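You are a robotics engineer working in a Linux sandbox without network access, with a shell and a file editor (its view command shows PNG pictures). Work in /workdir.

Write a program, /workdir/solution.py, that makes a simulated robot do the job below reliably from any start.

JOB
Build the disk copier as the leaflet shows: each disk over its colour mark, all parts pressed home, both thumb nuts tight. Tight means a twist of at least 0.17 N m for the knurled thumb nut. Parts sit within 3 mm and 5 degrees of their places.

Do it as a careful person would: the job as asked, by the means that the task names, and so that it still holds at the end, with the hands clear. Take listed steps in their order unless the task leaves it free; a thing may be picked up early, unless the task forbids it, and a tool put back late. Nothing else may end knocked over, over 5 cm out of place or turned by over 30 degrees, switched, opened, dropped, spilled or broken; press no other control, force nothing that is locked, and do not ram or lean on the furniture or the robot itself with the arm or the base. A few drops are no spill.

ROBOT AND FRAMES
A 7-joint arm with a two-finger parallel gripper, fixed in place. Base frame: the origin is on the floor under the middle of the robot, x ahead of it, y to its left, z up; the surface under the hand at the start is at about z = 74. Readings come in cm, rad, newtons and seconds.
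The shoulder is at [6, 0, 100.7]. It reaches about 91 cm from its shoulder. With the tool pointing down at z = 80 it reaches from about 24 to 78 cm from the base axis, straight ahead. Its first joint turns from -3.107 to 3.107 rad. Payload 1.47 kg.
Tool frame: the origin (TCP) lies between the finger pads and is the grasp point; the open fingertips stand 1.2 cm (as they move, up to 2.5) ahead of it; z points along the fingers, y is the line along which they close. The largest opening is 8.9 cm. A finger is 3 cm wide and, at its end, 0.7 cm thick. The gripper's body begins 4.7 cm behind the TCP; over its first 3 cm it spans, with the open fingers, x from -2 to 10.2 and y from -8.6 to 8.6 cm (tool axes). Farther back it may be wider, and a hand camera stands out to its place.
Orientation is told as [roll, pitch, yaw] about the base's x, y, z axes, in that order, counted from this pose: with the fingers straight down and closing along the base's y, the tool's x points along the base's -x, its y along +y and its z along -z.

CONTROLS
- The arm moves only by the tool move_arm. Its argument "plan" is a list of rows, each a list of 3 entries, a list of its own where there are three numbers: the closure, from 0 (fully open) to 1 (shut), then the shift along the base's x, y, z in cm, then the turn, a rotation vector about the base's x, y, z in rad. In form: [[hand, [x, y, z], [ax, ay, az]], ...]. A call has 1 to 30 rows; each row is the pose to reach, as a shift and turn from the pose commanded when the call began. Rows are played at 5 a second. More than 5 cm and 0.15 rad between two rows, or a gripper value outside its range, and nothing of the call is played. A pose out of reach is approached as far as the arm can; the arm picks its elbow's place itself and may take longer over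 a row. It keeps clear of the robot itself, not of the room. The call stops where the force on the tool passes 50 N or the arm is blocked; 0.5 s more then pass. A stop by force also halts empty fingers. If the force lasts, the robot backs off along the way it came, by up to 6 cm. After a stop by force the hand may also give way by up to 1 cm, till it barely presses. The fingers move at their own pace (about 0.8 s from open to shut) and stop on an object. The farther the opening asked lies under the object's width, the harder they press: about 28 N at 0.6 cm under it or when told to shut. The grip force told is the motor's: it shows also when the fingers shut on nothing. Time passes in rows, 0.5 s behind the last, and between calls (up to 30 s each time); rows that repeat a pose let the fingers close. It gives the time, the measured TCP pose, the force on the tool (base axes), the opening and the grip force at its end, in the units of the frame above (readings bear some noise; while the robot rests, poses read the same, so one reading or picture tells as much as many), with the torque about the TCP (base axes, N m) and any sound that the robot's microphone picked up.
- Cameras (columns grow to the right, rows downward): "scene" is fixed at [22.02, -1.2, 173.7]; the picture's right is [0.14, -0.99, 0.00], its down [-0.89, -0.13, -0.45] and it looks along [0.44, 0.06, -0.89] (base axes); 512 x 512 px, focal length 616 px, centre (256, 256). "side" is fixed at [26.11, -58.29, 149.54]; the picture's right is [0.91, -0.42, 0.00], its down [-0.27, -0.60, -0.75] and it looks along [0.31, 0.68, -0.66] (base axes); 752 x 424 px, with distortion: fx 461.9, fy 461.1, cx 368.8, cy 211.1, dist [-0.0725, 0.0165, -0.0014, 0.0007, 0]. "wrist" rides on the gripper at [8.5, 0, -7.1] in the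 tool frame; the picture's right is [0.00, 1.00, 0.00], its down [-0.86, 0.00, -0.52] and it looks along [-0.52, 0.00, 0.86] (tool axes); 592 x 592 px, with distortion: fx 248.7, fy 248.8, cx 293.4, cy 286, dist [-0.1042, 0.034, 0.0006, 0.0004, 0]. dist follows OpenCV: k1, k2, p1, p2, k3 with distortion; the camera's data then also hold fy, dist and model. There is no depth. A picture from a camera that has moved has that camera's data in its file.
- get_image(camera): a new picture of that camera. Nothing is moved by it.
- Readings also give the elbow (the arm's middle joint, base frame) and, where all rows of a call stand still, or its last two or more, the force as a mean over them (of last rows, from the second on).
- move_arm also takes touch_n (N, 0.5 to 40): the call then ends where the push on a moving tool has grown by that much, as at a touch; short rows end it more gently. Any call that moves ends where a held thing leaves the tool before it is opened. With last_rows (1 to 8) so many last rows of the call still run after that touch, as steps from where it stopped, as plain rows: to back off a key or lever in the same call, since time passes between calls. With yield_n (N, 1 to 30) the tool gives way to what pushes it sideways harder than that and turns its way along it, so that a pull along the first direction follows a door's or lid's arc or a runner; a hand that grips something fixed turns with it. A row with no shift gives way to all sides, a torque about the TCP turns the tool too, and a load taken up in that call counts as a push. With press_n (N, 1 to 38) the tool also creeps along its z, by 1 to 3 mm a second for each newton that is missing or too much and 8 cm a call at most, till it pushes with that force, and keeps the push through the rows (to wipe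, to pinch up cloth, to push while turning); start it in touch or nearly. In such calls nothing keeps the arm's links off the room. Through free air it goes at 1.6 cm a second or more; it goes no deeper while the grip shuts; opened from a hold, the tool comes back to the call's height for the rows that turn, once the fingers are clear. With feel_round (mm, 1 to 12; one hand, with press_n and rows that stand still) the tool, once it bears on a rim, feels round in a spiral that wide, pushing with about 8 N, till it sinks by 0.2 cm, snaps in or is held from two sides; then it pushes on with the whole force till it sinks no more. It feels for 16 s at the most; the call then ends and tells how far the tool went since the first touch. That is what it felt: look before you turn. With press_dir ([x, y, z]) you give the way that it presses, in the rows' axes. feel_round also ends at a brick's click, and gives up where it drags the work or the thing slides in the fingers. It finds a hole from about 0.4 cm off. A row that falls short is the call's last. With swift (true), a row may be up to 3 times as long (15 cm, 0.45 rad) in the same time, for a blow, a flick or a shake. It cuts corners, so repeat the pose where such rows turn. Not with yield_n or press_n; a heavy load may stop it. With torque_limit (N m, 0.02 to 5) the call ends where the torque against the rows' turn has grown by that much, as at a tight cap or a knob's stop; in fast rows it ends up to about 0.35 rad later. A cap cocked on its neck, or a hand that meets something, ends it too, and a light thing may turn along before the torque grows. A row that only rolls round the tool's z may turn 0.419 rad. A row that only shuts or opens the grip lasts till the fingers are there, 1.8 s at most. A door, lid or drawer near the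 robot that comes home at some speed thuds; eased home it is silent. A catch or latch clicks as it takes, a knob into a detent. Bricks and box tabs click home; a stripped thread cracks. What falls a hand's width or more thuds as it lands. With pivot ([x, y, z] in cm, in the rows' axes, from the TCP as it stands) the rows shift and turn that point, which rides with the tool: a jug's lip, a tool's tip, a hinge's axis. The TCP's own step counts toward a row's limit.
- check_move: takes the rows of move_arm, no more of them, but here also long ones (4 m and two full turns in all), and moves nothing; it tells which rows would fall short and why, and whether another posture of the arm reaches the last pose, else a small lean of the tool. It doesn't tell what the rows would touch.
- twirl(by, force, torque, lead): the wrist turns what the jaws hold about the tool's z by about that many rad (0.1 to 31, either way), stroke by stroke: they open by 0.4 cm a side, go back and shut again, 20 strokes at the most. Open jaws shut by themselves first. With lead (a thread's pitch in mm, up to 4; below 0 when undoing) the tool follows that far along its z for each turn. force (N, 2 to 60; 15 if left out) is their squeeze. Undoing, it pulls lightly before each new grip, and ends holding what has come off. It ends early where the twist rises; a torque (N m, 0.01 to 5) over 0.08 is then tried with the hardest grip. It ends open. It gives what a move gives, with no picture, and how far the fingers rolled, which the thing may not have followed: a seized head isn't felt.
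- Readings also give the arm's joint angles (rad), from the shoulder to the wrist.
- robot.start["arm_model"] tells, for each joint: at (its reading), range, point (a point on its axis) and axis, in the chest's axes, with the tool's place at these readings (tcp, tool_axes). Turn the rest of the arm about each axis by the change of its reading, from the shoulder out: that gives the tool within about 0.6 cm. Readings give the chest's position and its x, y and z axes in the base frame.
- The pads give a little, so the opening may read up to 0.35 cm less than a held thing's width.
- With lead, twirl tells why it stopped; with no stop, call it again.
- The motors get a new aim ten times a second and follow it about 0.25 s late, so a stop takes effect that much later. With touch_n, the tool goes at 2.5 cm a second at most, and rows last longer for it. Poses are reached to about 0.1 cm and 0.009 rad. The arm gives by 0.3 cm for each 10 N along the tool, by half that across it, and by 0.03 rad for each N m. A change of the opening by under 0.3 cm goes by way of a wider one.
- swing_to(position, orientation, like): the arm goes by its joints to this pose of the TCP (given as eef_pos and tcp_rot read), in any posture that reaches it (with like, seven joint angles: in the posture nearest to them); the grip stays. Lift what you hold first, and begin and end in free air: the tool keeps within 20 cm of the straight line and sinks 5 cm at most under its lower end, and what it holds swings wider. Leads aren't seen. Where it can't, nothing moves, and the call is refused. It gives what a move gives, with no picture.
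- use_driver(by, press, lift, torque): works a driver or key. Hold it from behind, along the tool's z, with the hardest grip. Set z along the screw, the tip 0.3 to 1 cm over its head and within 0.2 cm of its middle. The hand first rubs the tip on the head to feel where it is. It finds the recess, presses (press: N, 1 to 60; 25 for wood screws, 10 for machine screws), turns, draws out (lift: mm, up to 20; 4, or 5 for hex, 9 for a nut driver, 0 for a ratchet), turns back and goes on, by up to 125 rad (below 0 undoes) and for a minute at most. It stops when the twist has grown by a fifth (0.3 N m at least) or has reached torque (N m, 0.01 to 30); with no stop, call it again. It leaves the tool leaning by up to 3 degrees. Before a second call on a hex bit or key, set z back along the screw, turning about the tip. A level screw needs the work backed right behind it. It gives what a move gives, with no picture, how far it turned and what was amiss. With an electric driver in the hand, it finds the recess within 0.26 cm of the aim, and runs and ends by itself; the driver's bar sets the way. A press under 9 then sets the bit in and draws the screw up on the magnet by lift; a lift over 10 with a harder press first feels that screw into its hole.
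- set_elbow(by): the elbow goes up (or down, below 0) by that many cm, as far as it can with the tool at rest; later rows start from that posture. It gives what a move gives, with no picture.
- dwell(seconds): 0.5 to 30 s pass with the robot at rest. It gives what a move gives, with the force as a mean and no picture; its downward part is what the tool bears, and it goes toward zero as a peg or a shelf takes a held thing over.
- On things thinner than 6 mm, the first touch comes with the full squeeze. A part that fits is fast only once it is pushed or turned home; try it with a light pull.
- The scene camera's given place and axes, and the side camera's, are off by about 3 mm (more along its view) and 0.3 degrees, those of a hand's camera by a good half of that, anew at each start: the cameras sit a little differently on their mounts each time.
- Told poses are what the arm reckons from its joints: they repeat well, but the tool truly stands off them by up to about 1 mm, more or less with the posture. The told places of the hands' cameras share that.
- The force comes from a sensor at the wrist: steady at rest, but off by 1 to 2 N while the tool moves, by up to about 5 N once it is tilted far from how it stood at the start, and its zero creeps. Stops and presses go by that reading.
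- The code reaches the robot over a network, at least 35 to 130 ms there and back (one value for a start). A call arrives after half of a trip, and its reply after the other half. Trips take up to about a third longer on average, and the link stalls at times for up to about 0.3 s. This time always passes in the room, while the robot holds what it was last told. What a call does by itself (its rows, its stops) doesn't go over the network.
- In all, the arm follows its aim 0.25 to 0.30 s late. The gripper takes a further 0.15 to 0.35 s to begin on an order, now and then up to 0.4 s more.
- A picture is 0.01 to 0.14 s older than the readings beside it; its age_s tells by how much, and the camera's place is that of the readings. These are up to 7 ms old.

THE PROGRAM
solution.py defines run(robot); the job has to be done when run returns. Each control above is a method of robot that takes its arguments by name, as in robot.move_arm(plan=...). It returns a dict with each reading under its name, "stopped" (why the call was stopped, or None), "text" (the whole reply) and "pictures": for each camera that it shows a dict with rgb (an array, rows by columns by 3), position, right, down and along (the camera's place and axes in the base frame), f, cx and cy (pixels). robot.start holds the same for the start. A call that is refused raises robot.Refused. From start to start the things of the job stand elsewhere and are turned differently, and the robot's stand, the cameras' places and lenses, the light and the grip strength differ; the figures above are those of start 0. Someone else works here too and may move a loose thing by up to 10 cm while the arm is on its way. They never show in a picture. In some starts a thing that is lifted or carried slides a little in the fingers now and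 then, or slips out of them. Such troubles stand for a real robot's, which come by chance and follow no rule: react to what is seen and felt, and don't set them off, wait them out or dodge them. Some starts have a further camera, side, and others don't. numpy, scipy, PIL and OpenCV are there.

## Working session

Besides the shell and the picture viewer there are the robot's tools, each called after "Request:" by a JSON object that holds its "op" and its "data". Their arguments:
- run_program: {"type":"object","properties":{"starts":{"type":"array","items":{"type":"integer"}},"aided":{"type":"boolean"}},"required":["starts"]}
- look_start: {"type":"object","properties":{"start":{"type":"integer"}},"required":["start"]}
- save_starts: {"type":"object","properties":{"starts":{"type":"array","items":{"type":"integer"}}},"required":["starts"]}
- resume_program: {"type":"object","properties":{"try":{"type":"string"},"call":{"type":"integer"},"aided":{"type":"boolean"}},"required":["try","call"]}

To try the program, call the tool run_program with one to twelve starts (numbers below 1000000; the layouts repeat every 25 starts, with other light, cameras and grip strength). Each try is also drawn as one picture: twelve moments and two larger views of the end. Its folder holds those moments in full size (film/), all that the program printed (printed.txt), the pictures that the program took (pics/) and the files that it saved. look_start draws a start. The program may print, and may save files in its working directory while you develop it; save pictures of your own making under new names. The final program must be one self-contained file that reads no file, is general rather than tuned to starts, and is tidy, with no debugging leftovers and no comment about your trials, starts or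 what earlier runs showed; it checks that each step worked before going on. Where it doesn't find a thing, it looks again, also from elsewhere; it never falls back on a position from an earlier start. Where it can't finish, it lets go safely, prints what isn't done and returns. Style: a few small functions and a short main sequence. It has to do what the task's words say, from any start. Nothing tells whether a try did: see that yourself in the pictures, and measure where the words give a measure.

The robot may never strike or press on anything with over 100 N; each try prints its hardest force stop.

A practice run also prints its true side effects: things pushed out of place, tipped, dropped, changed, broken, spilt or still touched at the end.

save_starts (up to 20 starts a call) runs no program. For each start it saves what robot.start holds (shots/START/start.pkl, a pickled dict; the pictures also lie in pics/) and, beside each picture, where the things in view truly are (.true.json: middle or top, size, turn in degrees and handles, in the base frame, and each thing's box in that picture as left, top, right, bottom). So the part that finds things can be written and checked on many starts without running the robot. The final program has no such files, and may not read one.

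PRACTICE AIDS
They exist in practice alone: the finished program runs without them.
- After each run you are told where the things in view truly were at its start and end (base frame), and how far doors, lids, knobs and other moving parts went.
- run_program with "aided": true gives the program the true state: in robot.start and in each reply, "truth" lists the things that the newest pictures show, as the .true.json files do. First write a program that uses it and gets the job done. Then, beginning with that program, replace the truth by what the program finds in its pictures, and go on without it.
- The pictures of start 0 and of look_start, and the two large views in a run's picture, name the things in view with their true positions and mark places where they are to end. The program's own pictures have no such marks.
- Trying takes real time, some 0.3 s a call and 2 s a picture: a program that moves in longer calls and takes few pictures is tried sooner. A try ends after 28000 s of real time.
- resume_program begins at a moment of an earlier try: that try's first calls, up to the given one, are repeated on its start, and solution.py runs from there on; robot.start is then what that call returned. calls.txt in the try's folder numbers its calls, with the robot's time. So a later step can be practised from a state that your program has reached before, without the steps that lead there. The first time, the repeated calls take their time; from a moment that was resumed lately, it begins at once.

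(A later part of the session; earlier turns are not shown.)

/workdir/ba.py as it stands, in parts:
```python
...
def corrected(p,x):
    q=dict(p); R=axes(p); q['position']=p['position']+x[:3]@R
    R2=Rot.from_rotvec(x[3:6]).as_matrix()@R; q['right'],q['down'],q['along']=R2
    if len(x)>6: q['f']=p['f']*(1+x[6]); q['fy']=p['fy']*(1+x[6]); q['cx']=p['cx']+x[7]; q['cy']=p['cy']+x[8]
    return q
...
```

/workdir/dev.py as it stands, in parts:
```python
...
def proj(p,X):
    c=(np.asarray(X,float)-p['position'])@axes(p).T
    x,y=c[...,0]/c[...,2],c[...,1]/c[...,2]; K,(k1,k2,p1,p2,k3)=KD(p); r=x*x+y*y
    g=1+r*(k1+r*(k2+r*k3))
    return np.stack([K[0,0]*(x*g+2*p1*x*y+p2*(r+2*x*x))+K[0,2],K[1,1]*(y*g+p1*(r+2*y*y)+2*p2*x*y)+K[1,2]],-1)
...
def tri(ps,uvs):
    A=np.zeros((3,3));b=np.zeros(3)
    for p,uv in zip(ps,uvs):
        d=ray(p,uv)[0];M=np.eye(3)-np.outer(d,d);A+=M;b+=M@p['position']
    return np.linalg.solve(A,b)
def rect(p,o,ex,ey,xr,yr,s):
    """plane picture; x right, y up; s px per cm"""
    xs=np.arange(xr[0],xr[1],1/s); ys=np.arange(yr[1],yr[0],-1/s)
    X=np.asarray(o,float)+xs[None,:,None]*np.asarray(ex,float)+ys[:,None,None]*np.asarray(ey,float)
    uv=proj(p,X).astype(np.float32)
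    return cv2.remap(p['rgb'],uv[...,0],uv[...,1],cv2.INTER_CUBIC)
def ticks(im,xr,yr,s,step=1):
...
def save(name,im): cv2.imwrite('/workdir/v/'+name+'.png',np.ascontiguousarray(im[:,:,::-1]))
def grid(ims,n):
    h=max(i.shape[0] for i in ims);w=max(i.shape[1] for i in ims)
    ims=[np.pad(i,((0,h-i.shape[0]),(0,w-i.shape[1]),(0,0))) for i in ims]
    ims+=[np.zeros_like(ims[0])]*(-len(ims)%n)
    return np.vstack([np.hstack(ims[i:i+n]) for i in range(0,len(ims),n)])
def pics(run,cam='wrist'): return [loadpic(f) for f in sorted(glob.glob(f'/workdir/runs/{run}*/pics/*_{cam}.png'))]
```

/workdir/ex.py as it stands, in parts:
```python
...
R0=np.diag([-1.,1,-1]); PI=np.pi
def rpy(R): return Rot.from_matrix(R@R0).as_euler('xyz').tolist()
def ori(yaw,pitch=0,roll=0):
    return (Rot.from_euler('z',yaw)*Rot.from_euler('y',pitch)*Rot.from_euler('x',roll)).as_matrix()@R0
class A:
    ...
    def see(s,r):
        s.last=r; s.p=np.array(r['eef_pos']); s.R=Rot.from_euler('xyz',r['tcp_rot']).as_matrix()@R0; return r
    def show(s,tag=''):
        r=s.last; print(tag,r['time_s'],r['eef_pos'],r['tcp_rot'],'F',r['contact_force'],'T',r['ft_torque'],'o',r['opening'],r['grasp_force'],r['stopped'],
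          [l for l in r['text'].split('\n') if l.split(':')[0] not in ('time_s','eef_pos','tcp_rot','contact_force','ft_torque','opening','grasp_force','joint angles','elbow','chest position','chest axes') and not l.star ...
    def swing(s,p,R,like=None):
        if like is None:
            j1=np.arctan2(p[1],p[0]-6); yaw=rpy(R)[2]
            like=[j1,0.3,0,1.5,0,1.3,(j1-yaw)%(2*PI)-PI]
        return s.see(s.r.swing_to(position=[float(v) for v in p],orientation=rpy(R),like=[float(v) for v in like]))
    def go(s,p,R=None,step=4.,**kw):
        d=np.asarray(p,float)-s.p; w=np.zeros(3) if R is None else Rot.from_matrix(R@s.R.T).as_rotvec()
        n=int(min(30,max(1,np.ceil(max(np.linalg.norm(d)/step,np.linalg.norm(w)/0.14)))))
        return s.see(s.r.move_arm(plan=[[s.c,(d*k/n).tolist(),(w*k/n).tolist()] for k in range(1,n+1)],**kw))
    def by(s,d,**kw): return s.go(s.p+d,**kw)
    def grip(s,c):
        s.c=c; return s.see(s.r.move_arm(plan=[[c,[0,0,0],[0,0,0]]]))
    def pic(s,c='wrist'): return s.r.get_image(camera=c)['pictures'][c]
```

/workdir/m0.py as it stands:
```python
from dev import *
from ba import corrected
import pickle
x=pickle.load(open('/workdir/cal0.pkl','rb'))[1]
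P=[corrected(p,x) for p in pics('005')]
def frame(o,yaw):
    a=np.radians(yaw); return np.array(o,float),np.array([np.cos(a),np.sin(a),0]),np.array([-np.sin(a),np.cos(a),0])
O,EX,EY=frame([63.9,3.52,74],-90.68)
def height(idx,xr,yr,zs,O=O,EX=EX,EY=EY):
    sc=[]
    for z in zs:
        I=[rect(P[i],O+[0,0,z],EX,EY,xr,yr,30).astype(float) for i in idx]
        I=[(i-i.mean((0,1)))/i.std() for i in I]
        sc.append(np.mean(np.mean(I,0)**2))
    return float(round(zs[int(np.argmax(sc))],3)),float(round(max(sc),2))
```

View /workdir/v/a.png

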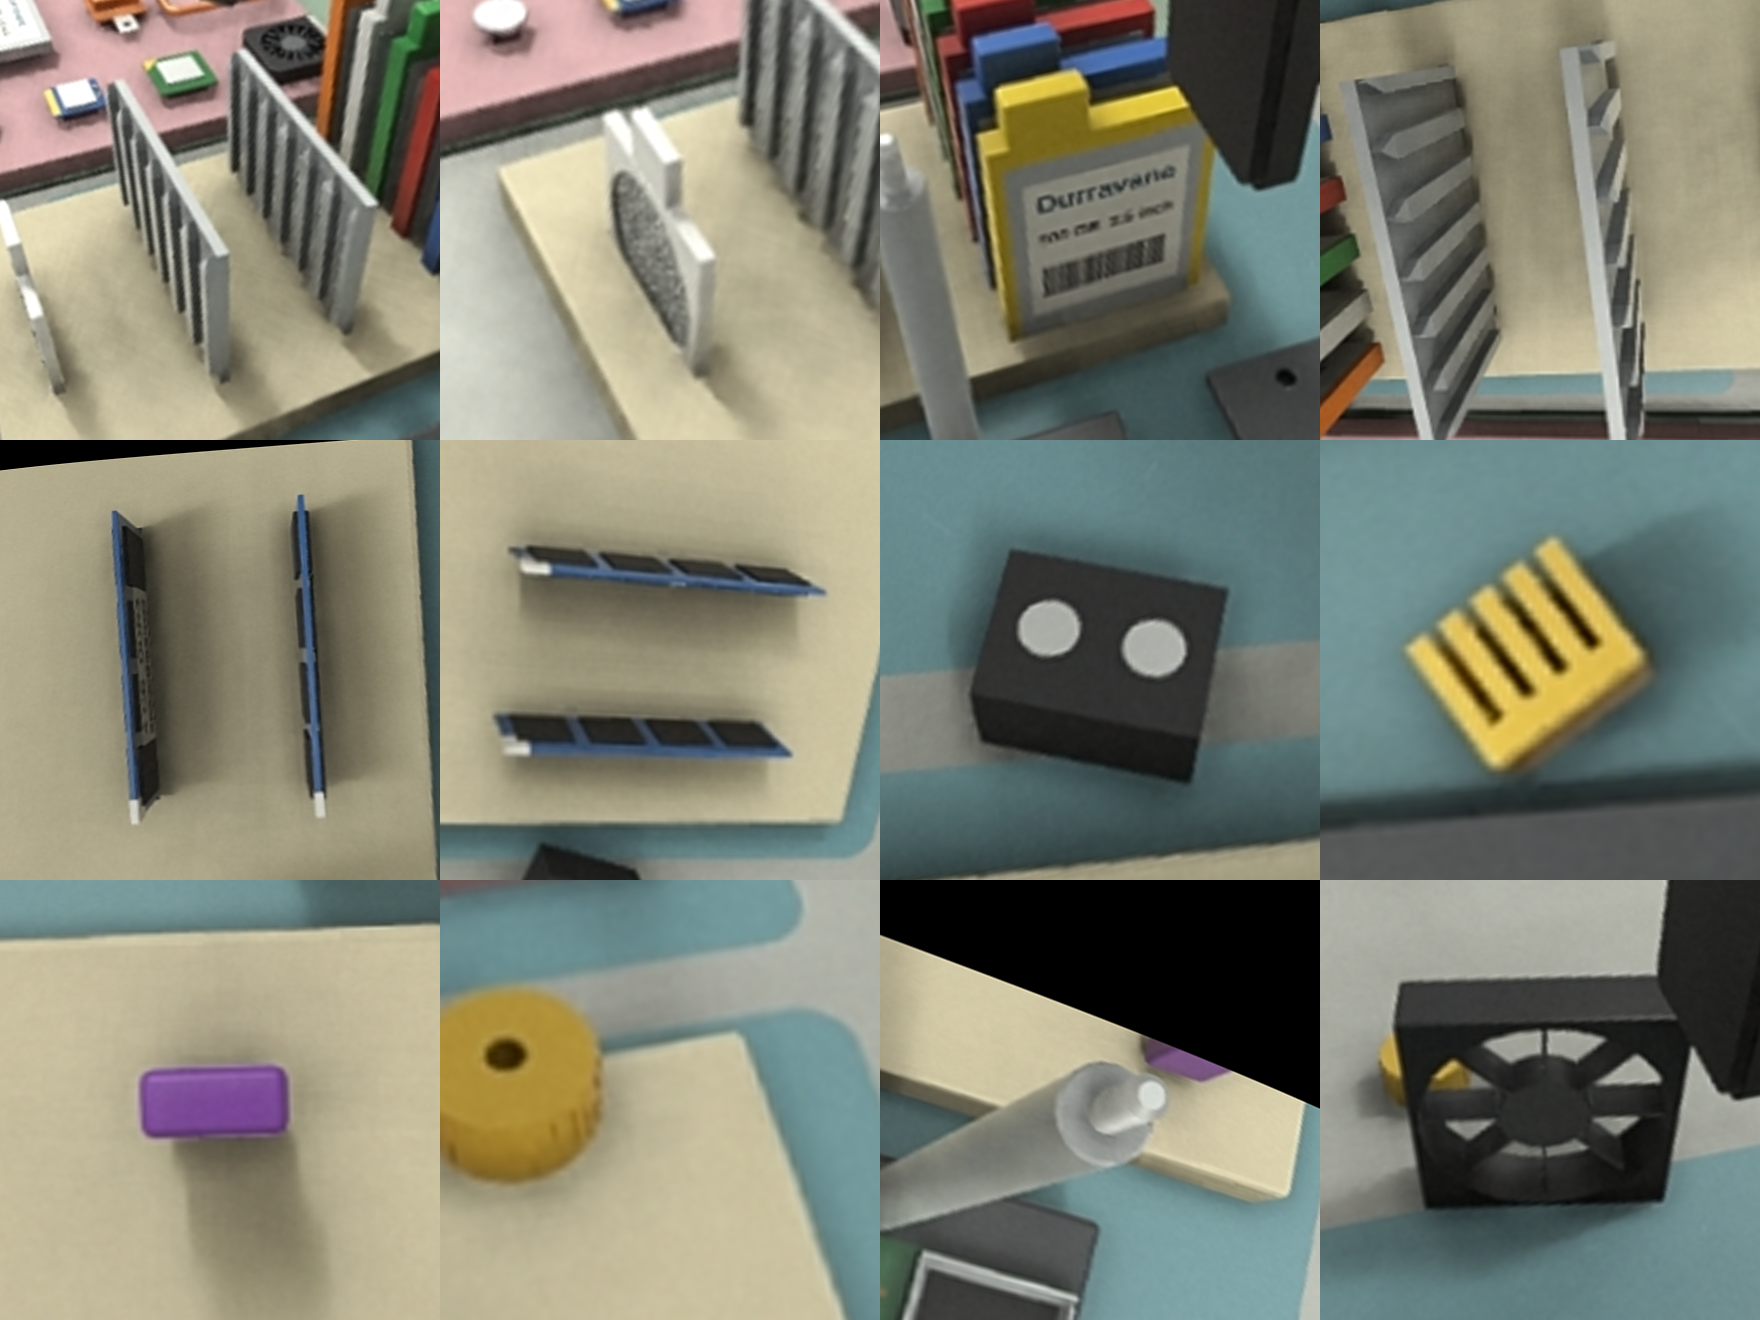

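```bash
cd /workdir; python3 -c "
from m0 import *
Q=[corrected(p,x) for p in pics('004')]
# leaflet corners (rotated picture coords -> raw)
f=lambda u,v:(591-u,591-v)
print(tri([Q[2],Q[4]],[f(213,181),f(1384-1184,215)]),tri([Q[2],Q[4]],[f(524,184),f(1652-1184,214)]),tri([Q[2],Q[4]],[f(216,413),f(1387-1184,409)]),tri([Q[2],Q[4]],[f(526,403),f(1654-1184,401)]))
"
cat > solution.py <<'E'
import sys; sys.path.insert(0,'/workdir')
from ex import *
def run(robot):
    sys.stdout=open('log.txt','w')
    a=A(robot)
    def v(p,R,sw=False):
        try: (a.swing if sw else a.go)(p,R)
        except robot.Refused as e: print(e); return
        a.show(); a.pic()
    a.swing([60,3.5,100],ori(PI))
    for i in range(3):
        a.see(robot.move_arm(plan=[[0,[0,0,0],[0,0,0]]])); a.show('zero'); print(a.last['joint angles'])
    for ax in range(3):
      for i in range(8):
        d=[0,0,0]; d[ax]=0.03
        a.see(robot.move_arm(plan=[[0,d,[0,0,0]]])); a.show('tiny%d'%ax); print(a.last['joint angles'])
    for i in range(8):
        a.see(robot.move_arm(plan=[[0,[2*(-1)**i,0,0],[0,0,0]]])); a.show('back and forth')
    a.see(robot.dwell(seconds=1)); a.show('dwell')
    # gripper from the fixed cameras
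    a.go([45,-10,100],ori(PI))
    for c in (0,0.3,0.5,0.7,0.8,0.9,0.95,1):
        a.grip(c); a.show('grip %s'%c); a.pic()
    a.grip(0)
    # leaflet: tool rolled so that the camera looks at it
    a.swing([70,5,105],ori(PI/2,0,0.9))
    for y,z,xx in ((19,95,84),(11,95,84),(3,95,84),(-5,95,84),(-5,88,81),(3,88,81),(11,88,81),(19,91,81)):
        v([xx,y,z],ori(PI/2,0,1.0))
E
```

```text
[ 98.072  25.191 100.35 ] [ 98.738 -17.051 100.471] [80.765 23.65  77.355] [ 84.204 -18.14   73.671]
```

```bash
cd /workdir; python3 - <<'E'
s=open('solution.py').read()
s=s[:s.index('    a.swing([70,5,105]')]+'''    a.grip(1)
    a.swing([75,5,105],ori(PI/2,0,-0.9))
    for y,z,xx in ((20,96,87),(11,96,88),(2,96,88),(-7,96,88),(-7,86,84),(2,86,84),(11,87,84),(20,91,85)):
        v([xx,y,z],ori(PI/2,0,-1.0))
    a.go([70,5,105])
'''
open('solution.py','w').write(s)
E
```

```text
(no output)
```

Request:
{"op": "run_program", "data": {"starts": [0]}}

```text
start 0: the program ran to its end; ended at 74 s after 74 calls; force stops 0; side effects: none; picture: runs/006_start0/film.png
truly, at the start (base frame, cm): disk copier base middle [63.9, 3.5, 81.9], turned -91.0 degrees; ribbed guide wall middle [61.1, 26.7, 78.8], turned -88.0 degrees; ribbed guide wall middle [55.6, 26.6, 78.8], turned -88.0 degrees; square case fan middle [51.7, 6.5, 77.0], turned 169.0 degrees; white dust filter middle [49.9, 26.4, 78.3], turned 2.0 degrees; top bar middle [74.8, 4.0, 75.5], turned -90.0 degrees; copier memory module middle [74.4, -19.0, 76.3], turned -89.0 degrees; copier memory module middle [74.4, -23.0, 76.3], turned -89.0 degrees; gold heat sink middle [79.2, 6.5, 75.2], turned -58.0 degrees; black power module middle [74.0, -28.9, 74.9], turned 73.0 degrees; purple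 boot stick middle [57.8, -13.9, 77.2], turned -89.0 degrees; red disk caddy middle [69.9, 25.8, 80.1], turned -88.0 degrees; orange disk caddy middle [69.8, 32.9, 80.1], turned -88.0 degrees; yellow disk caddy middle [70.1, 21.0, 80.1], turned -88.0 degrees; green disk caddy middle [69.9, 28.2, 80.1], turned -88.0 degrees; blue disk caddy middle [70.0, 23.4, 80.1], turned -88.0 degrees
truly, at the end (base frame, cm): disk copier base middle [63.9, 3.5, 81.9], turned -91.0 degrees; ribbed guide wall middle [61.1, 26.7, 78.8], turned -88.0 degrees; ribbed guide wall middle [55.6, 26.6, 78.8], turned -88.0 degrees; square case fan middle [51.7, 6.5, 77.0], turned 169.0 degrees; white dust filter middle [49.9, 26.4, 78.3], turned 2.0 degrees; top bar middle [74.8, 4.0, 75.5], turned -90.0 degrees; copier memory module middle [74.4, -19.0, 76.3], turned -89.0 degrees; copier memory module middle [74.4, -23.0, 76.3], turned -89.0 degrees; gold heat sink middle [79.2, 6.5, 75.2], turned -58.0 degrees; black power module middle [74.0, -28.9, 74.9], turned 73.0 degrees; purple boot stick middle [57.8, -13.9, 77.2], turned -89.0 degrees; red disk caddy middle [69.9, 25.8, 80.1], turned -88.0 degrees; orange disk caddy middle [69.8, 32.9, 80.1], turned -88.0 degrees; yellow disk caddy middle [70.1, 21.0, 80.1], turned -88.0 degrees; green disk caddy middle [69.9, 28.2, 80.1], turned -88.0 degrees; blue disk caddy middle [70.0, 23.4, 80.1], turned -88.0 degrees
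```

```bash
cd /workdir; cat runs/006*/log.txt | sed 's/ F \[.*T \[[^]]*\]//; s/None \[\]//' | paste -sd' ' | fold -w 4000; python3 -c "
from m0 import *
Q=[corrected(p,x) for p in pics('006')][-8:]
save('a',grid([np.rot90(q['rgb'][:400],1) for q in Q],4))
"
```

```text
zero 4.6 [60.0, 3.53, 99.98] [0.0, 0.0, -3.138] o 8.88 0.1 None ['mean force: [-0.03, -0.16, 0.2]'] [0.061, 0.223, 0.003, 1.67, 0.0, 1.25, 0.061] zero 5.4 [60.01, 3.53, 99.98] [0.0, 0.0, -3.138] o 8.88 0.1 None ['mean force: [-0.04, -0.18, 0.23]'] [0.061, 0.223, 0.003, 1.67, 0.0, 1.25, 0.061] zero 6.3 [60.0, 3.53, 99.98] [0.0, 0.0, -3.138] o 8.88 0.1 None ['mean force: [0.01, -0.17, 0.14]'] [0.061, 0.223, 0.003, 1.67, 0.0, 1.25, 0.061] tiny0 7.2 [60.0, 3.53, 99.98] [0.0, 0.0, -3.138] o 8.88 0.1  [0.061, 0.223, 0.003, 1.67, 0.0, 1.25, 0.061] tiny0 8.1 [60.01, 3.53, 99.98] [0.0, 0.0, -3.138] o 8.88 0.1  [0.061, 0.223, 0.003, 1.67, 0.0, 1.25, 0.061] tiny0 8.9 [60.0, 3.53, 99.98] [0.0, 0.0, -3.138] o 8.88 0.0  [0.061, 0.223, 0.003, 1.67, 0.0, 1.25, 0.061] tiny0 9.8 [60.14, 3.55, 99.97] [0.0, 0.0, -3.138] o 8.88 0.0  [0.061, 0.227, 0.003, 1.665, 0.0, 1.251, 0.061] tiny0 10.7 [60.13, 3.55, 99.97] [0.0, 0.0, -3.138] o 8.88 0.1  [0.061, 0.227, 0.003, 1.665, 0.0, 1.25, 0.061] tiny0 11.6 [60.13, 3.55, 99.97] [0.0, 0.0, -3.138] o 8.88 0.0  [0.061, 0.227, 0.003, 1.665, 0.0, 1.25, 0.061] tiny0 12.4 [60.23, 3.54, 99.96] [0.0, 0.0, -3.138] o 8.88 0.0  [0.061, 0.23, 0.003, 1.66, 0.0, 1.251, 0.061] tiny0 13.3 [60.23, 3.54, 99.97] [0.0, 0.0, -3.138] o 8.88 0.1  [0.061, 0.23, 0.003, 1.66, 0.0, 1.251, 0.061] tiny1 14.2 [60.23, 3.54, 99.97] [0.0, 0.0, -3.138] o 8.88 0.0  [0.061, 0.23, 0.003, 1.66, 0.0, 1.251, 0.061] tiny1 15.1 [60.23, 3.54, 99.97] [0.0, 0.0, -3.138] o 8.88 0.1  [0.061, 0.23, 0.003, 1.66, 0.0, 1.251, 0.061]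 tiny1 15.9 [60.23, 3.54, 99.97] [0.0, 0.0, -3.138] o 8.88 0.0  [0.061, 0.23, 0.003, 1.66, 0.0, 1.251, 0.061] tiny1 16.8 [60.19, 3.63, 99.96] [0.0, 0.0, -3.138] o 8.88 0.0  [0.063, 0.23, 0.005, 1.66, 0.0, 1.251, 0.063] tiny1 17.7 [60.19, 3.63, 99.96] [0.0, 0.0, -3.138] o 8.88 0.0  [0.063, 0.23, 0.003, 1.66, 0.0, 1.251, 0.063] tiny1 18.6 [60.19, 3.63, 99.96] [0.0, 0.0, -3.138] o 8.88 0.0  [0.063, 0.23, 0.003, 1.66, 0.0, 1.251, 0.063] tiny1 19.4 [60.19, 3.63, 99.96] [0.0, 0.0, -3.138] o 8.88 0.1  [0.063, 0.23, 0.003, 1.66, 0.0, 1.251, 0.063] tiny1 20.3 [60.19, 3.76, 99.96] [0.0, 0.0, -3.138] o 8.88 0.0  [0.065, 0.229, 0.005, 1.662, 0.0, 1.251, 0.066] tiny2 21.2 [60.19, 3.75, 99.96] [0.0, 0.0, -3.138] o 8.88 0.1  [0.065, 0.229, 0.005, 1.662, 0.0, 1.251, 0.065] tiny2 22.1 [60.19, 3.74, 100.07] [0.0, 0.0, -3.138] o 8.88 0.1  [0.065, 0.229, 0.005, 1.658, 0.0, 1.255, 0.065] tiny2 23.0 [60.19, 3.74, 100.06] [0.0, 0.0, -3.138] o 8.88 0.0  [0.065, 0.229, 0.005, 1.658, 0.0, 1.255, 0.065] tiny2 23.8 [60.19, 3.74, 100.06] [0.0, 0.0, -3.138] o 8.88 0.1  [0.065, 0.229, 0.005, 1.658, 0.0, 1.255, 0.065] tiny2 24.7 [60.18, 3.74, 100.18] [0.0, 0.0, -3.138] o 8.88 0.1  [0.065, 0.229, 0.005, 1.656, 0.0, 1.257, 0.065] tiny2 25.6 [60.19, 3.74, 100.18] [0.0, 0.0, -3.138] o 8.88 0.1  [0.065, 0.229, 0.005, 1.656, 0.0, 1.257, 0.065] tiny2 26.5 [60.19, 3.74, 100.18] [0.0, 0.0, -3.138] o 8.88 0.1  [0.065, 0.229, 0.005, 1.656, 0.0, 1.257, 0.065] tiny2 27.3 [60.2, 3.76, 100.27] [0.0, 0.0, -3.138] o 8.88 0.0  [0.065, 0.229, 0.005, 1.653, 0.0, 1.26, 0.065] back and forth 28.2 [62.2, 3.72, 100.31] [-0.002, 0.0, -3.138] o 8.88 0.0  back and forth 29.1 [60.17, 3.75, 100.25] [0.0, 0.0, -3.138] o 8.88 0.0  back and forth 30.0 [62.22, 3.69, 100.26] [-0.002, 0.0, -3.138] o 8.88 0.1  back and forth 30.9 [60.22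, 3.8, 100.2] [0.0, 0.0, -3.138] o 8.88 0.1  back and forth 31.7 [62.28, 3.69, 100.29] [-0.002, 0.0, -3.138] o 8.88 0.1  back and forth 32.6 [60.2, 3.72, 100.2] [0.0, 0.0, -3.138] o 8.88 0.1  back and forth 33.5 [62.25, 3.7, 100.3] [-0.002, 0.0, -3.138] o 8.88 0.1  back and forth 34.3 [60.24, 3.71, 100.16] [0.0, 0.0, -3.138] o 8.88 0.1  dwell 36.0 [60.24, 3.71, 100.19] [0.0, 0.0, -3.138] o 8.88 0.0 None ['mean force: [-0.03, -0.22, 0.16]'] grip 0 38.7 [44.98, -9.94, 100.0] [0.0, -0.001, 3.14] o 8.88 0.1 None ['mean force: [-0.03, -0.13, 0.04]'] grip 0.3 40.4 [44.98, -9.93, 100.0] [0.0, -0.001, 3.14] o 6.2 0.1 None ['mean force: [-0.07, -0.15, 0.11]'] grip 0.5 41.8 
[44.98, -9.93, 100.0] [0.0, -0.001, 3.14] o 4.48 0.2 None ['mean force: [-0.1, -0.15, 0.08]'] grip 0.7 43.4 [44.98, -9.93, 100.0] [0.0, -0.001, 3.14] o 2.68 0.0 None ['mean force: [-0.06, -0.18, 0.08]'] grip 0.8 44.8 [44.98, -9.93, 100.0] [0.0, -0.001, 3.14] o 1.8 0.1 None ['mean force: [-0.11, -0.25, 0.1]'] grip 0.9 46.2 [44.98, -9.93, 100.0] [0.0, -0.001, 3.14] o 0.8 0.1 None ['mean force: [-0.11, -0.26, 0.1]'] grip 0.95 47.9 [44.98, -9.93, 100.0] [0.0, -0.001, 3.14] o 0.36 0.1 None ['mean force: [-0.19, -0.25, 0.12]'] grip 1 49.4 [44.98, -9.93, 100.0] [0.0, -0.001, 3.14] o 0.0 22.6 None ['mean force: [-0.2, -0.28, 0.18]']  58.1 [87.03, 19.86, 96.09] [-0.995, -0.006, 1.567] o 0.0 22.2   60.4 [87.93, 11.27, 95.87] [-1.007, 0.005, 1.57] o 0.0 23.3   61.9 [88.06, 1.96, 96.05] [-0.998, 0.0, 1.576] o 0.0 23.2   63.5 [87.92, -7.04, 95.99] [-0.998, 0.0, 1.567] o 0.0 22.8   65.0 [84.01, -6.87, 86.01] [-0.999, -0.001, 1.569] o 0.0 22.9   66.6 [84.04, 2.06, 86.01] [-0.999, 0.0, 1.571] o 0.0 22.8   68.5 [83.96, 10.87, 86.92] [-1.005, 0.002, 1.571] o 0.0 22.6   71.4 [85.1, 19.75, 91.03] [-0.998, 0.0, 1.574] o 0.0 22.4 
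```

```bash
cd /workdir; python3 -c "
from m0 import *
Q=[corrected(p,x) for p in pics('006')][-8:]
best=None
ex=np.array([0,-1.,0])
def sc(v,show=False):
    ey=np.array([np.sin(v[1]),0,np.cos(v[1])]); o=np.array([v[0],3.5,74])
    s=0
    for i,j,xr,yr in ((1,2,(-4,4),(16,26)),(5,6,(-4,4),(3,12)),(2,3,(5,14),(16,26))):
        a,b=[rect(Q[k],o,ex,ey,xr,yr,10).astype(float) for k in (i,j)]
        s+=np.corrcoef(a.ravel(),b.ravel())[0,1]
    return s
r=max((sc((x0,t)),x0,t) for x0 in np.arange(82,87,.2) for t in np.arange(.35,.65,.02)); print(r)
ey=np.array([np.sin(r[2]),0,np.cos(r[2])]); o=np.array([r[1],3.5,74])
cells=[]
for row,yy in enumerate((21.6,13.2,4.9)):
  for col,xx in enumerate((-15.3,-5.1,5.1,15.3)):
    c=o+ex*xx+ey*yy
    def cost(q):
        uv=proj(q,c); return np.linalg.norm(q['position']-c)+(100 if uv[1]>270 or abs(uv[0]-296)>230 or uv[1]<60 else 0)
    q=min(Q,key=cost); cells.append(rect(q,c,ex,ey,(-5.3,5.3),(-4.4,4.4),55))
save('a',grid([cells[i] for i in (1,2,3,4,5,6,7,10,11)],3))
"
```

```text
(np.float64(1.6173804681439035), np.float64(83.40000000000002), np.float64(0.5100000000000001))
```

View /workdir/v/a.png

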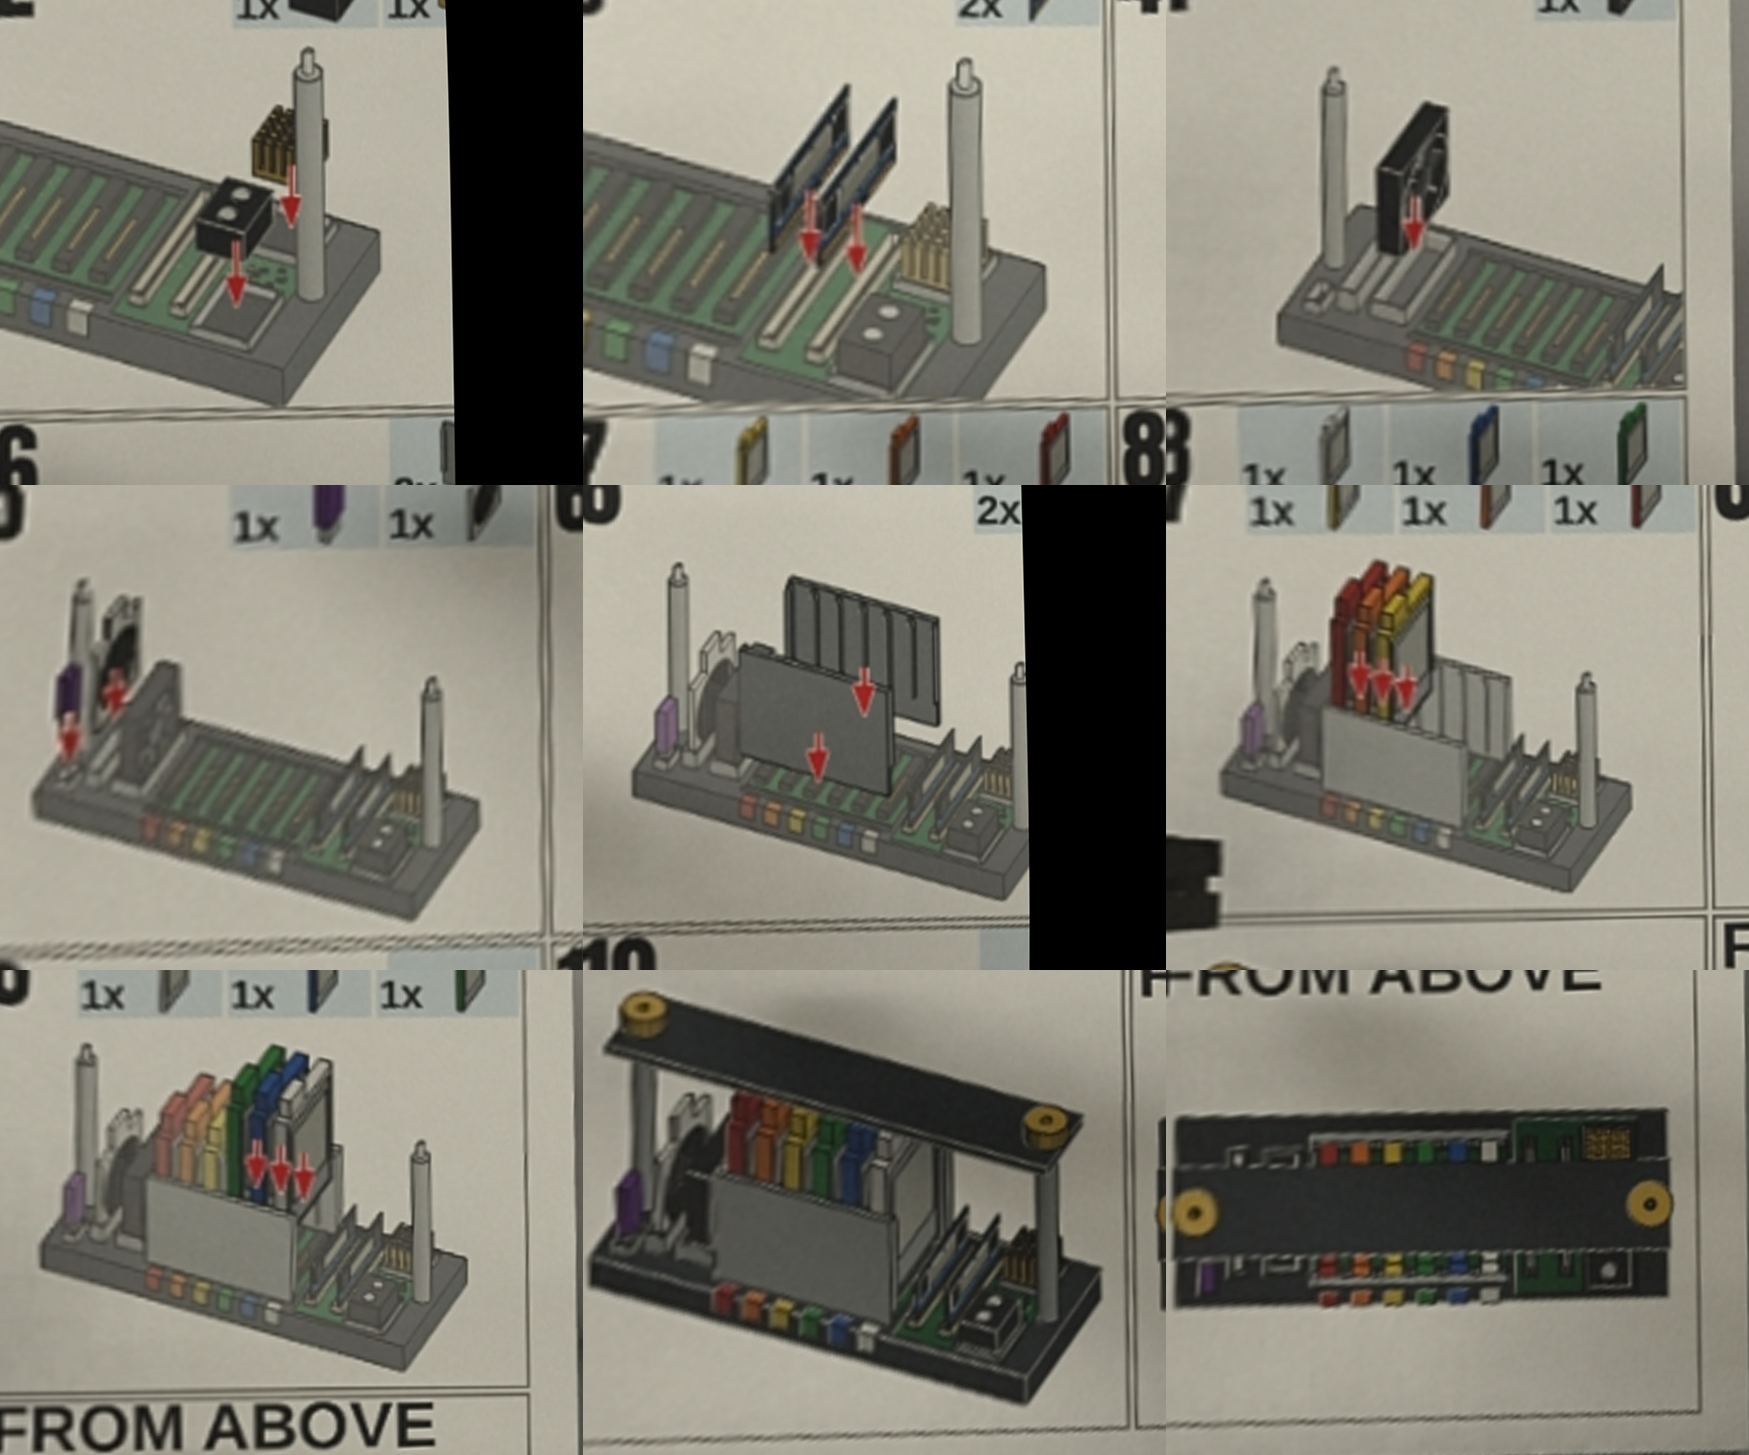

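```bash
cd /workdir
cat > solution.py <<'E'
import sys; sys.path.insert(0,'/workdir')
from ex import *
def run(robot):
    sys.stdout=open('log.txt','w')
    a=A(robot); c=robot.start['pictures']['side']
    z=c['right']; p=c['position']+38*c['along']+7*z
    for x,cs in ((-c['down'],(0,1)),(-c['along'],(0,.3,.6,.8,1)),(c['along'],(0,.5,1))):
        R=np.array([x,np.cross(z,x),z]).T
        u,_,vt=np.linalg.svd(R); R=u@vt
        try: a.see(robot.swing_to(position=p.tolist(),orientation=rpy(R)))
        except robot.Refused as e: print(e); continue
        for g in cs:
            a.grip(g); a.show(); a.pic('side')
    # touch tests on the bare table
    a.swing([40,-15,90],ori(PI)); a.grip(1)
    a.go([40,-15,78]); a.show('above')
    a.by([0,0,-3],step=0.2,touch_n=3); a.show('touch')
    for i in range(2): a.see(robot.move_arm(plan=[[1,[0,0,0],[0,0,0]]])); a.show('zero')
    a.see(robot.move_arm(plan=[[1,[0,0,1],[0,0,0]]])); a.show('up 1')
    a.by([0,0,-3],step=0.5,touch_n=15); a.show('touch 15')
    for i in range(2): a.see(robot.move_arm(plan=[[1,[0,0,0],[0,0,0]]])); a.show('zero')
    a.see(robot.move_arm(plan=[[1,[0,0,1],[0,0,0]]])); a.show('up 1')
    a.see(robot.move_arm(plan=[[1,[0,0,0],[0,0,0]]]*15,press_n=20)); a.show('press 20')
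    for i in range(2): a.see(robot.move_arm(plan=[[1,[0,0,0],[0,0,0]]])); a.show('zero')
    a.see(robot.move_arm(plan=[[1,[0,0,1],[0,0,0]]])); a.show('up 1')
    for g in (0.9,0.8,0.7,0.5,0.3,0):
        a.grip(g); a.by([0,0,-3],step=0.1,touch_n=2); a.show('touch')
        a.by([0,0,0.6])
    a.by([0,0,10])
E
```

```text
(no output)
```

Request:
{"op": "run_program", "data": {"starts": [0]}}

```text
start 0: the program ran to its end; ended at 80 s after 57 calls; force stops 0; side effects: none; picture: runs/007_start0/film.png
truly, at the start (base frame, cm): disk copier base middle [63.9, 3.5, 81.9], turned -91.0 degrees; ribbed guide wall middle [61.1, 26.7, 78.8], turned -88.0 degrees; ribbed guide wall middle [55.6, 26.6, 78.8], turned -88.0 degrees; square case fan middle [51.7, 6.5, 77.0], turned 169.0 degrees; white dust filter middle [49.9, 26.4, 78.3], turned 2.0 degrees; top bar middle [74.8, 4.0, 75.5], turned -90.0 degrees; copier memory module middle [74.4, -19.0, 76.3], turned -89.0 degrees; copier memory module middle [74.4, -23.0, 76.3], turned -89.0 degrees; gold heat sink middle [79.2, 6.5, 75.2], turned -58.0 degrees; black power module middle [74.0, -28.9, 74.9], turned 73.0 degrees; purple boot stick middle [57.8, -13.9, 77.2], turned -89.0 degrees; red disk caddy middle [69.9, 25.8, 80.1], turned -88.0 degrees; orange disk caddy middle [69.8, 32.9, 80.1], turned -88.0 degrees; yellow disk caddy middle [70.1, 21.0, 80.1], turned -88.0 degrees; green disk caddy middle [69.9, 28.2, 80.1], turned -88.0 degrees; blue disk caddy middle [70.0, 23.4, 80.1], turned -88.0 degrees
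truly, at the end (base frame, cm): disk copier base middle [63.9, 3.5, 81.9], turned -91.0 degrees; ribbed guide wall middle [61.1, 26.7, 78.8], turned -88.0 degrees; ribbed guide wall middle [55.6, 26.6, 78.8], turned -88.0 degrees; square case fan middle [51.7, 6.5, 77.0], turned 169.0 degrees; white dust filter middle [49.9, 26.4, 78.3], turned 2.0 degrees; top bar middle [74.8, 4.0, 75.5], turned -90.0 degrees; copier memory module middle [74.4, -19.0, 76.3], turned -89.0 degrees; copier memory module middle [74.4, -23.0, 76.3], turned -89.0 degrees; gold heat sink middle [79.2, 6.5, 75.2], turned -58.0 degrees; black power module middle [74.0, -28.9, 74.9], turned 73.0 degrees; purple boot stick middle [57.8, -13.9, 77.2], turned -89.0 degrees; red disk caddy middle [69.9, 25.8, 80.1], turned -88.0 degrees; orange disk caddy middle [69.8, 32.9, 80.1], turned -88.0 degrees; yellow disk caddy middle [70.1, 21.0, 80.1], turned -88.0 degrees; green disk caddy middle [69.9, 28.2, 80.1], turned -88.0 degrees; blue disk caddy middle [70.0, 23.4, 80.1], turned -88.0 degrees
```

```bash
cd /workdir; cat runs/007*/log.txt | sed 's/T \[[^]]*\]//; s/None \[\]//; s/\[.mean force.*//' | cut -c1-230
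```

```text
 4.3 [44.38, -35.24, 124.5] [1.566, 0.848, -2.0] F [-0.6, -0.2, -1.0]  o 8.88 0.1 None 
 6.3 [44.36, -35.24, 124.49] [1.566, 0.848, -2.0] F [-0.6, -0.1, -1.2]  o 0.0 23.0 None 
 10.6 [44.39, -35.27, 124.43] [-1.567, 0.719, 1.143] F [-0.6, -0.3, -1.1]  o 8.84 0.1 None 
 12.1 [44.39, -35.27, 124.43] [-1.567, 0.719, 1.143] F [-0.7, -0.3, -1.2]  o 6.24 0.0 None 
 13.7 [44.39, -35.27, 124.43] [-1.567, 0.719, 1.143] F [-0.7, -0.2, -1.1]  o 3.56 0.2 None 
 15.3 [44.39, -35.27, 124.43] [-1.567, 0.719, 1.143] F [-0.8, -0.3, -1.2]  o 1.76 0.1 None 
 16.9 [44.39, -35.27, 124.43] [-1.567, 0.719, 1.143] F [-0.8, -0.4, -1.0]  o 0.0 22.8 None 
 23.1 [44.32, -35.24, 124.47] [1.569, -0.719, -2.002] F [-0.8, -0.2, -1.1]  o 8.88 0.1 None 
 25.7 [44.32, -35.24, 124.47] [1.569, -0.719, -2.002] F [-0.7, -0.1, -1.3]  o 4.48 0.1 None 
 27.8 [44.32, -35.24, 124.48] [1.569, -0.719, -2.002] F [-0.7, -0.3, -1.2]  o 0.0 23.1 None 
above 33.7 [39.93, -14.97, 77.97] [0.0, -0.005, 3.14] F [0.0, -0.4, 0.0]  o 0.0 22.8 
touch 36.4 [39.98, -14.99, 76.44] [0.002, -0.002, 3.14] F [0.0, -0.2, 0.4]  o 0.0 23.0 stopped in row 10: the force on the tool changed by as much as was asked; the commanded pose now lies on the row's line, as far along as the to
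zero 37.3 [39.98, -14.99, 76.44] [0.002, -0.002, 3.14] F [-0.1, -0.2, 0.2]  o 0.0 23.1 None 
zero 38.1 [39.98, -15.0, 76.44] [0.002, -0.002, 3.14] F [-0.1, -0.1, 0.2]  o 0.0 22.8 None 
up 1 39.0 [39.96, -15.0, 77.41] [0.002, -0.002, 3.14] F [-0.1, -0.2, -0.1]  o 0.0 23.3 
touch 15 40.6 [40.01, -15.05, 76.43] [0.0, -0.002, 3.14] F [-0.5, -0.1, 1.3]  o 0.0 22.7 stopped in row 5: the force on the tool changed by as much as was asked; the commanded pose now lies on the row's line, as far along as the t
zero 41.5 [40.01, -15.05, 76.44] [0.002, -0.002, 3.14] F [0.0, -0.2, 0.3]  o 0.0 22.7 None 
zero 42.4 [40.0, -15.05, 76.44] [0.002, -0.002, 3.14] F [0.0, -0.2, 0.3]  o 0.0 22.9 None 
up 1 43.3 [39.94, -15.02, 77.41] [0.002, -0.002, 3.14] F [0.0, -0.1, 0.0]  o 0.0 22.6 
press 20 46.9 [39.95, -15.04, 76.43] [0.0, 0.0, 3.14] F [-8.3, 3.3, 21.2]  o 0.0 22.5 None 
zero 47.8 [39.95, -15.04, 76.43] [0.0, 0.0, 3.14] F [-8.4, 3.2, 21.2]  o 0.0 22.8 None 
zero 48.7 [39.95, -15.04, 76.43] [0.0, 0.0, 3.14] F [-8.4, 3.2, 21.2]  o 0.0 22.6 None 
up 1 49.6 [39.97, -15.01, 76.66] [0.002, -0.002, 3.14] F [0.0, -0.2, 0.2]  o 0.0 22.6 
touch 52.3 [39.92, -15.02, 76.49] [0.002, -0.002, 3.14] F [-0.2, -0.3, 0.5]  o 0.8 0.2 stopped in row 4: the force on the tool changed by as much as was asked; the commanded pose now lies on the row's line, as far along as the too
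touch 56.6 [39.99, -15.03, 76.55] [0.002, -0.002, 3.14] F [-0.4, -0.4, 0.7]  o 1.8 0.1 stopped in row 8: the force on the tool changed by as much as was asked; the commanded pose now lies on the row's line, as far along as the too
touch 61.1 [39.99, -15.02, 76.52] [0.002, -0.002, 3.14] F [-0.3, -0.2, 0.7]  o 2.68 0.0 stopped in row 9: the force on the tool changed by as much as was asked; the commanded pose now lies on the row's line, as far along as the to
touch 66.0 [39.92, -15.04, 76.37] [0.0, -0.002, 3.14] F [0.0, -0.4, 0.6]  o 4.4 0.1 stopped in row 10: the force on the tool changed by as much as was asked; the commanded pose now lies on the row's line, as far along as the tool 
touch 71.0 [39.94, -15.03, 76.08] [0.0, -0.002, 3.14] F [-0.3, -0.3, 0.8]  o 6.2 0.3 stopped in row 11: the force on the tool changed by as much as was asked; the commanded pose now lies on the row's line, as far along as the tool
touch 77.6 [39.97, -15.03, 75.23] [0.0, -0.002, 3.14] F [0.1, -0.5, 0.5]  o 8.88 0.1 stopped in row 16: the force on the tool changed by as much as was asked; the commanded pose now lies on the row's line, as far along as the tool
```

```bash
cd /workdir; grep -m1 'touch 15' runs/007*/log.txt | cut -c100-600; python3 -c "
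from dev import *
from ex import *
S=pics('007','side')[1:]
L=[l for l in open(glob.glob('runs/007*/log.txt')[0])][:10]
out=[]
for i in (0,1,2,4,6):
    l=L[i]; p=np.array(eval(l[l.index('['):l.index(']')+1])); l=l[l.index(']')+1:]; e=eval(l[l.index('['):l.index(']')+1])
    R=Rot.from_euler('xyz',e).as_matrix()@R0
    ey=R[:,0] if i<2 else R[:,1]
    xr,yr=(-30,4),((-8,13) if i<2 else (-10.5,10.5))
    out.append(ticks(rect(S[i],p,R[:,2],ey,xr,yr,25),xr,yr,25,2))
save('a',grid(out[:1]+out[2:],2))
"
```

```text
 0.0 22.7 stopped in row 5: the force on the tool changed by as much as was asked; the commanded pose now lies on the row's line, as far along as the tool got ["stopped in row 5: the force on the tool changed by as much as was asked; the commanded pose now lies on the row's line, as far along as the tool got"]
```

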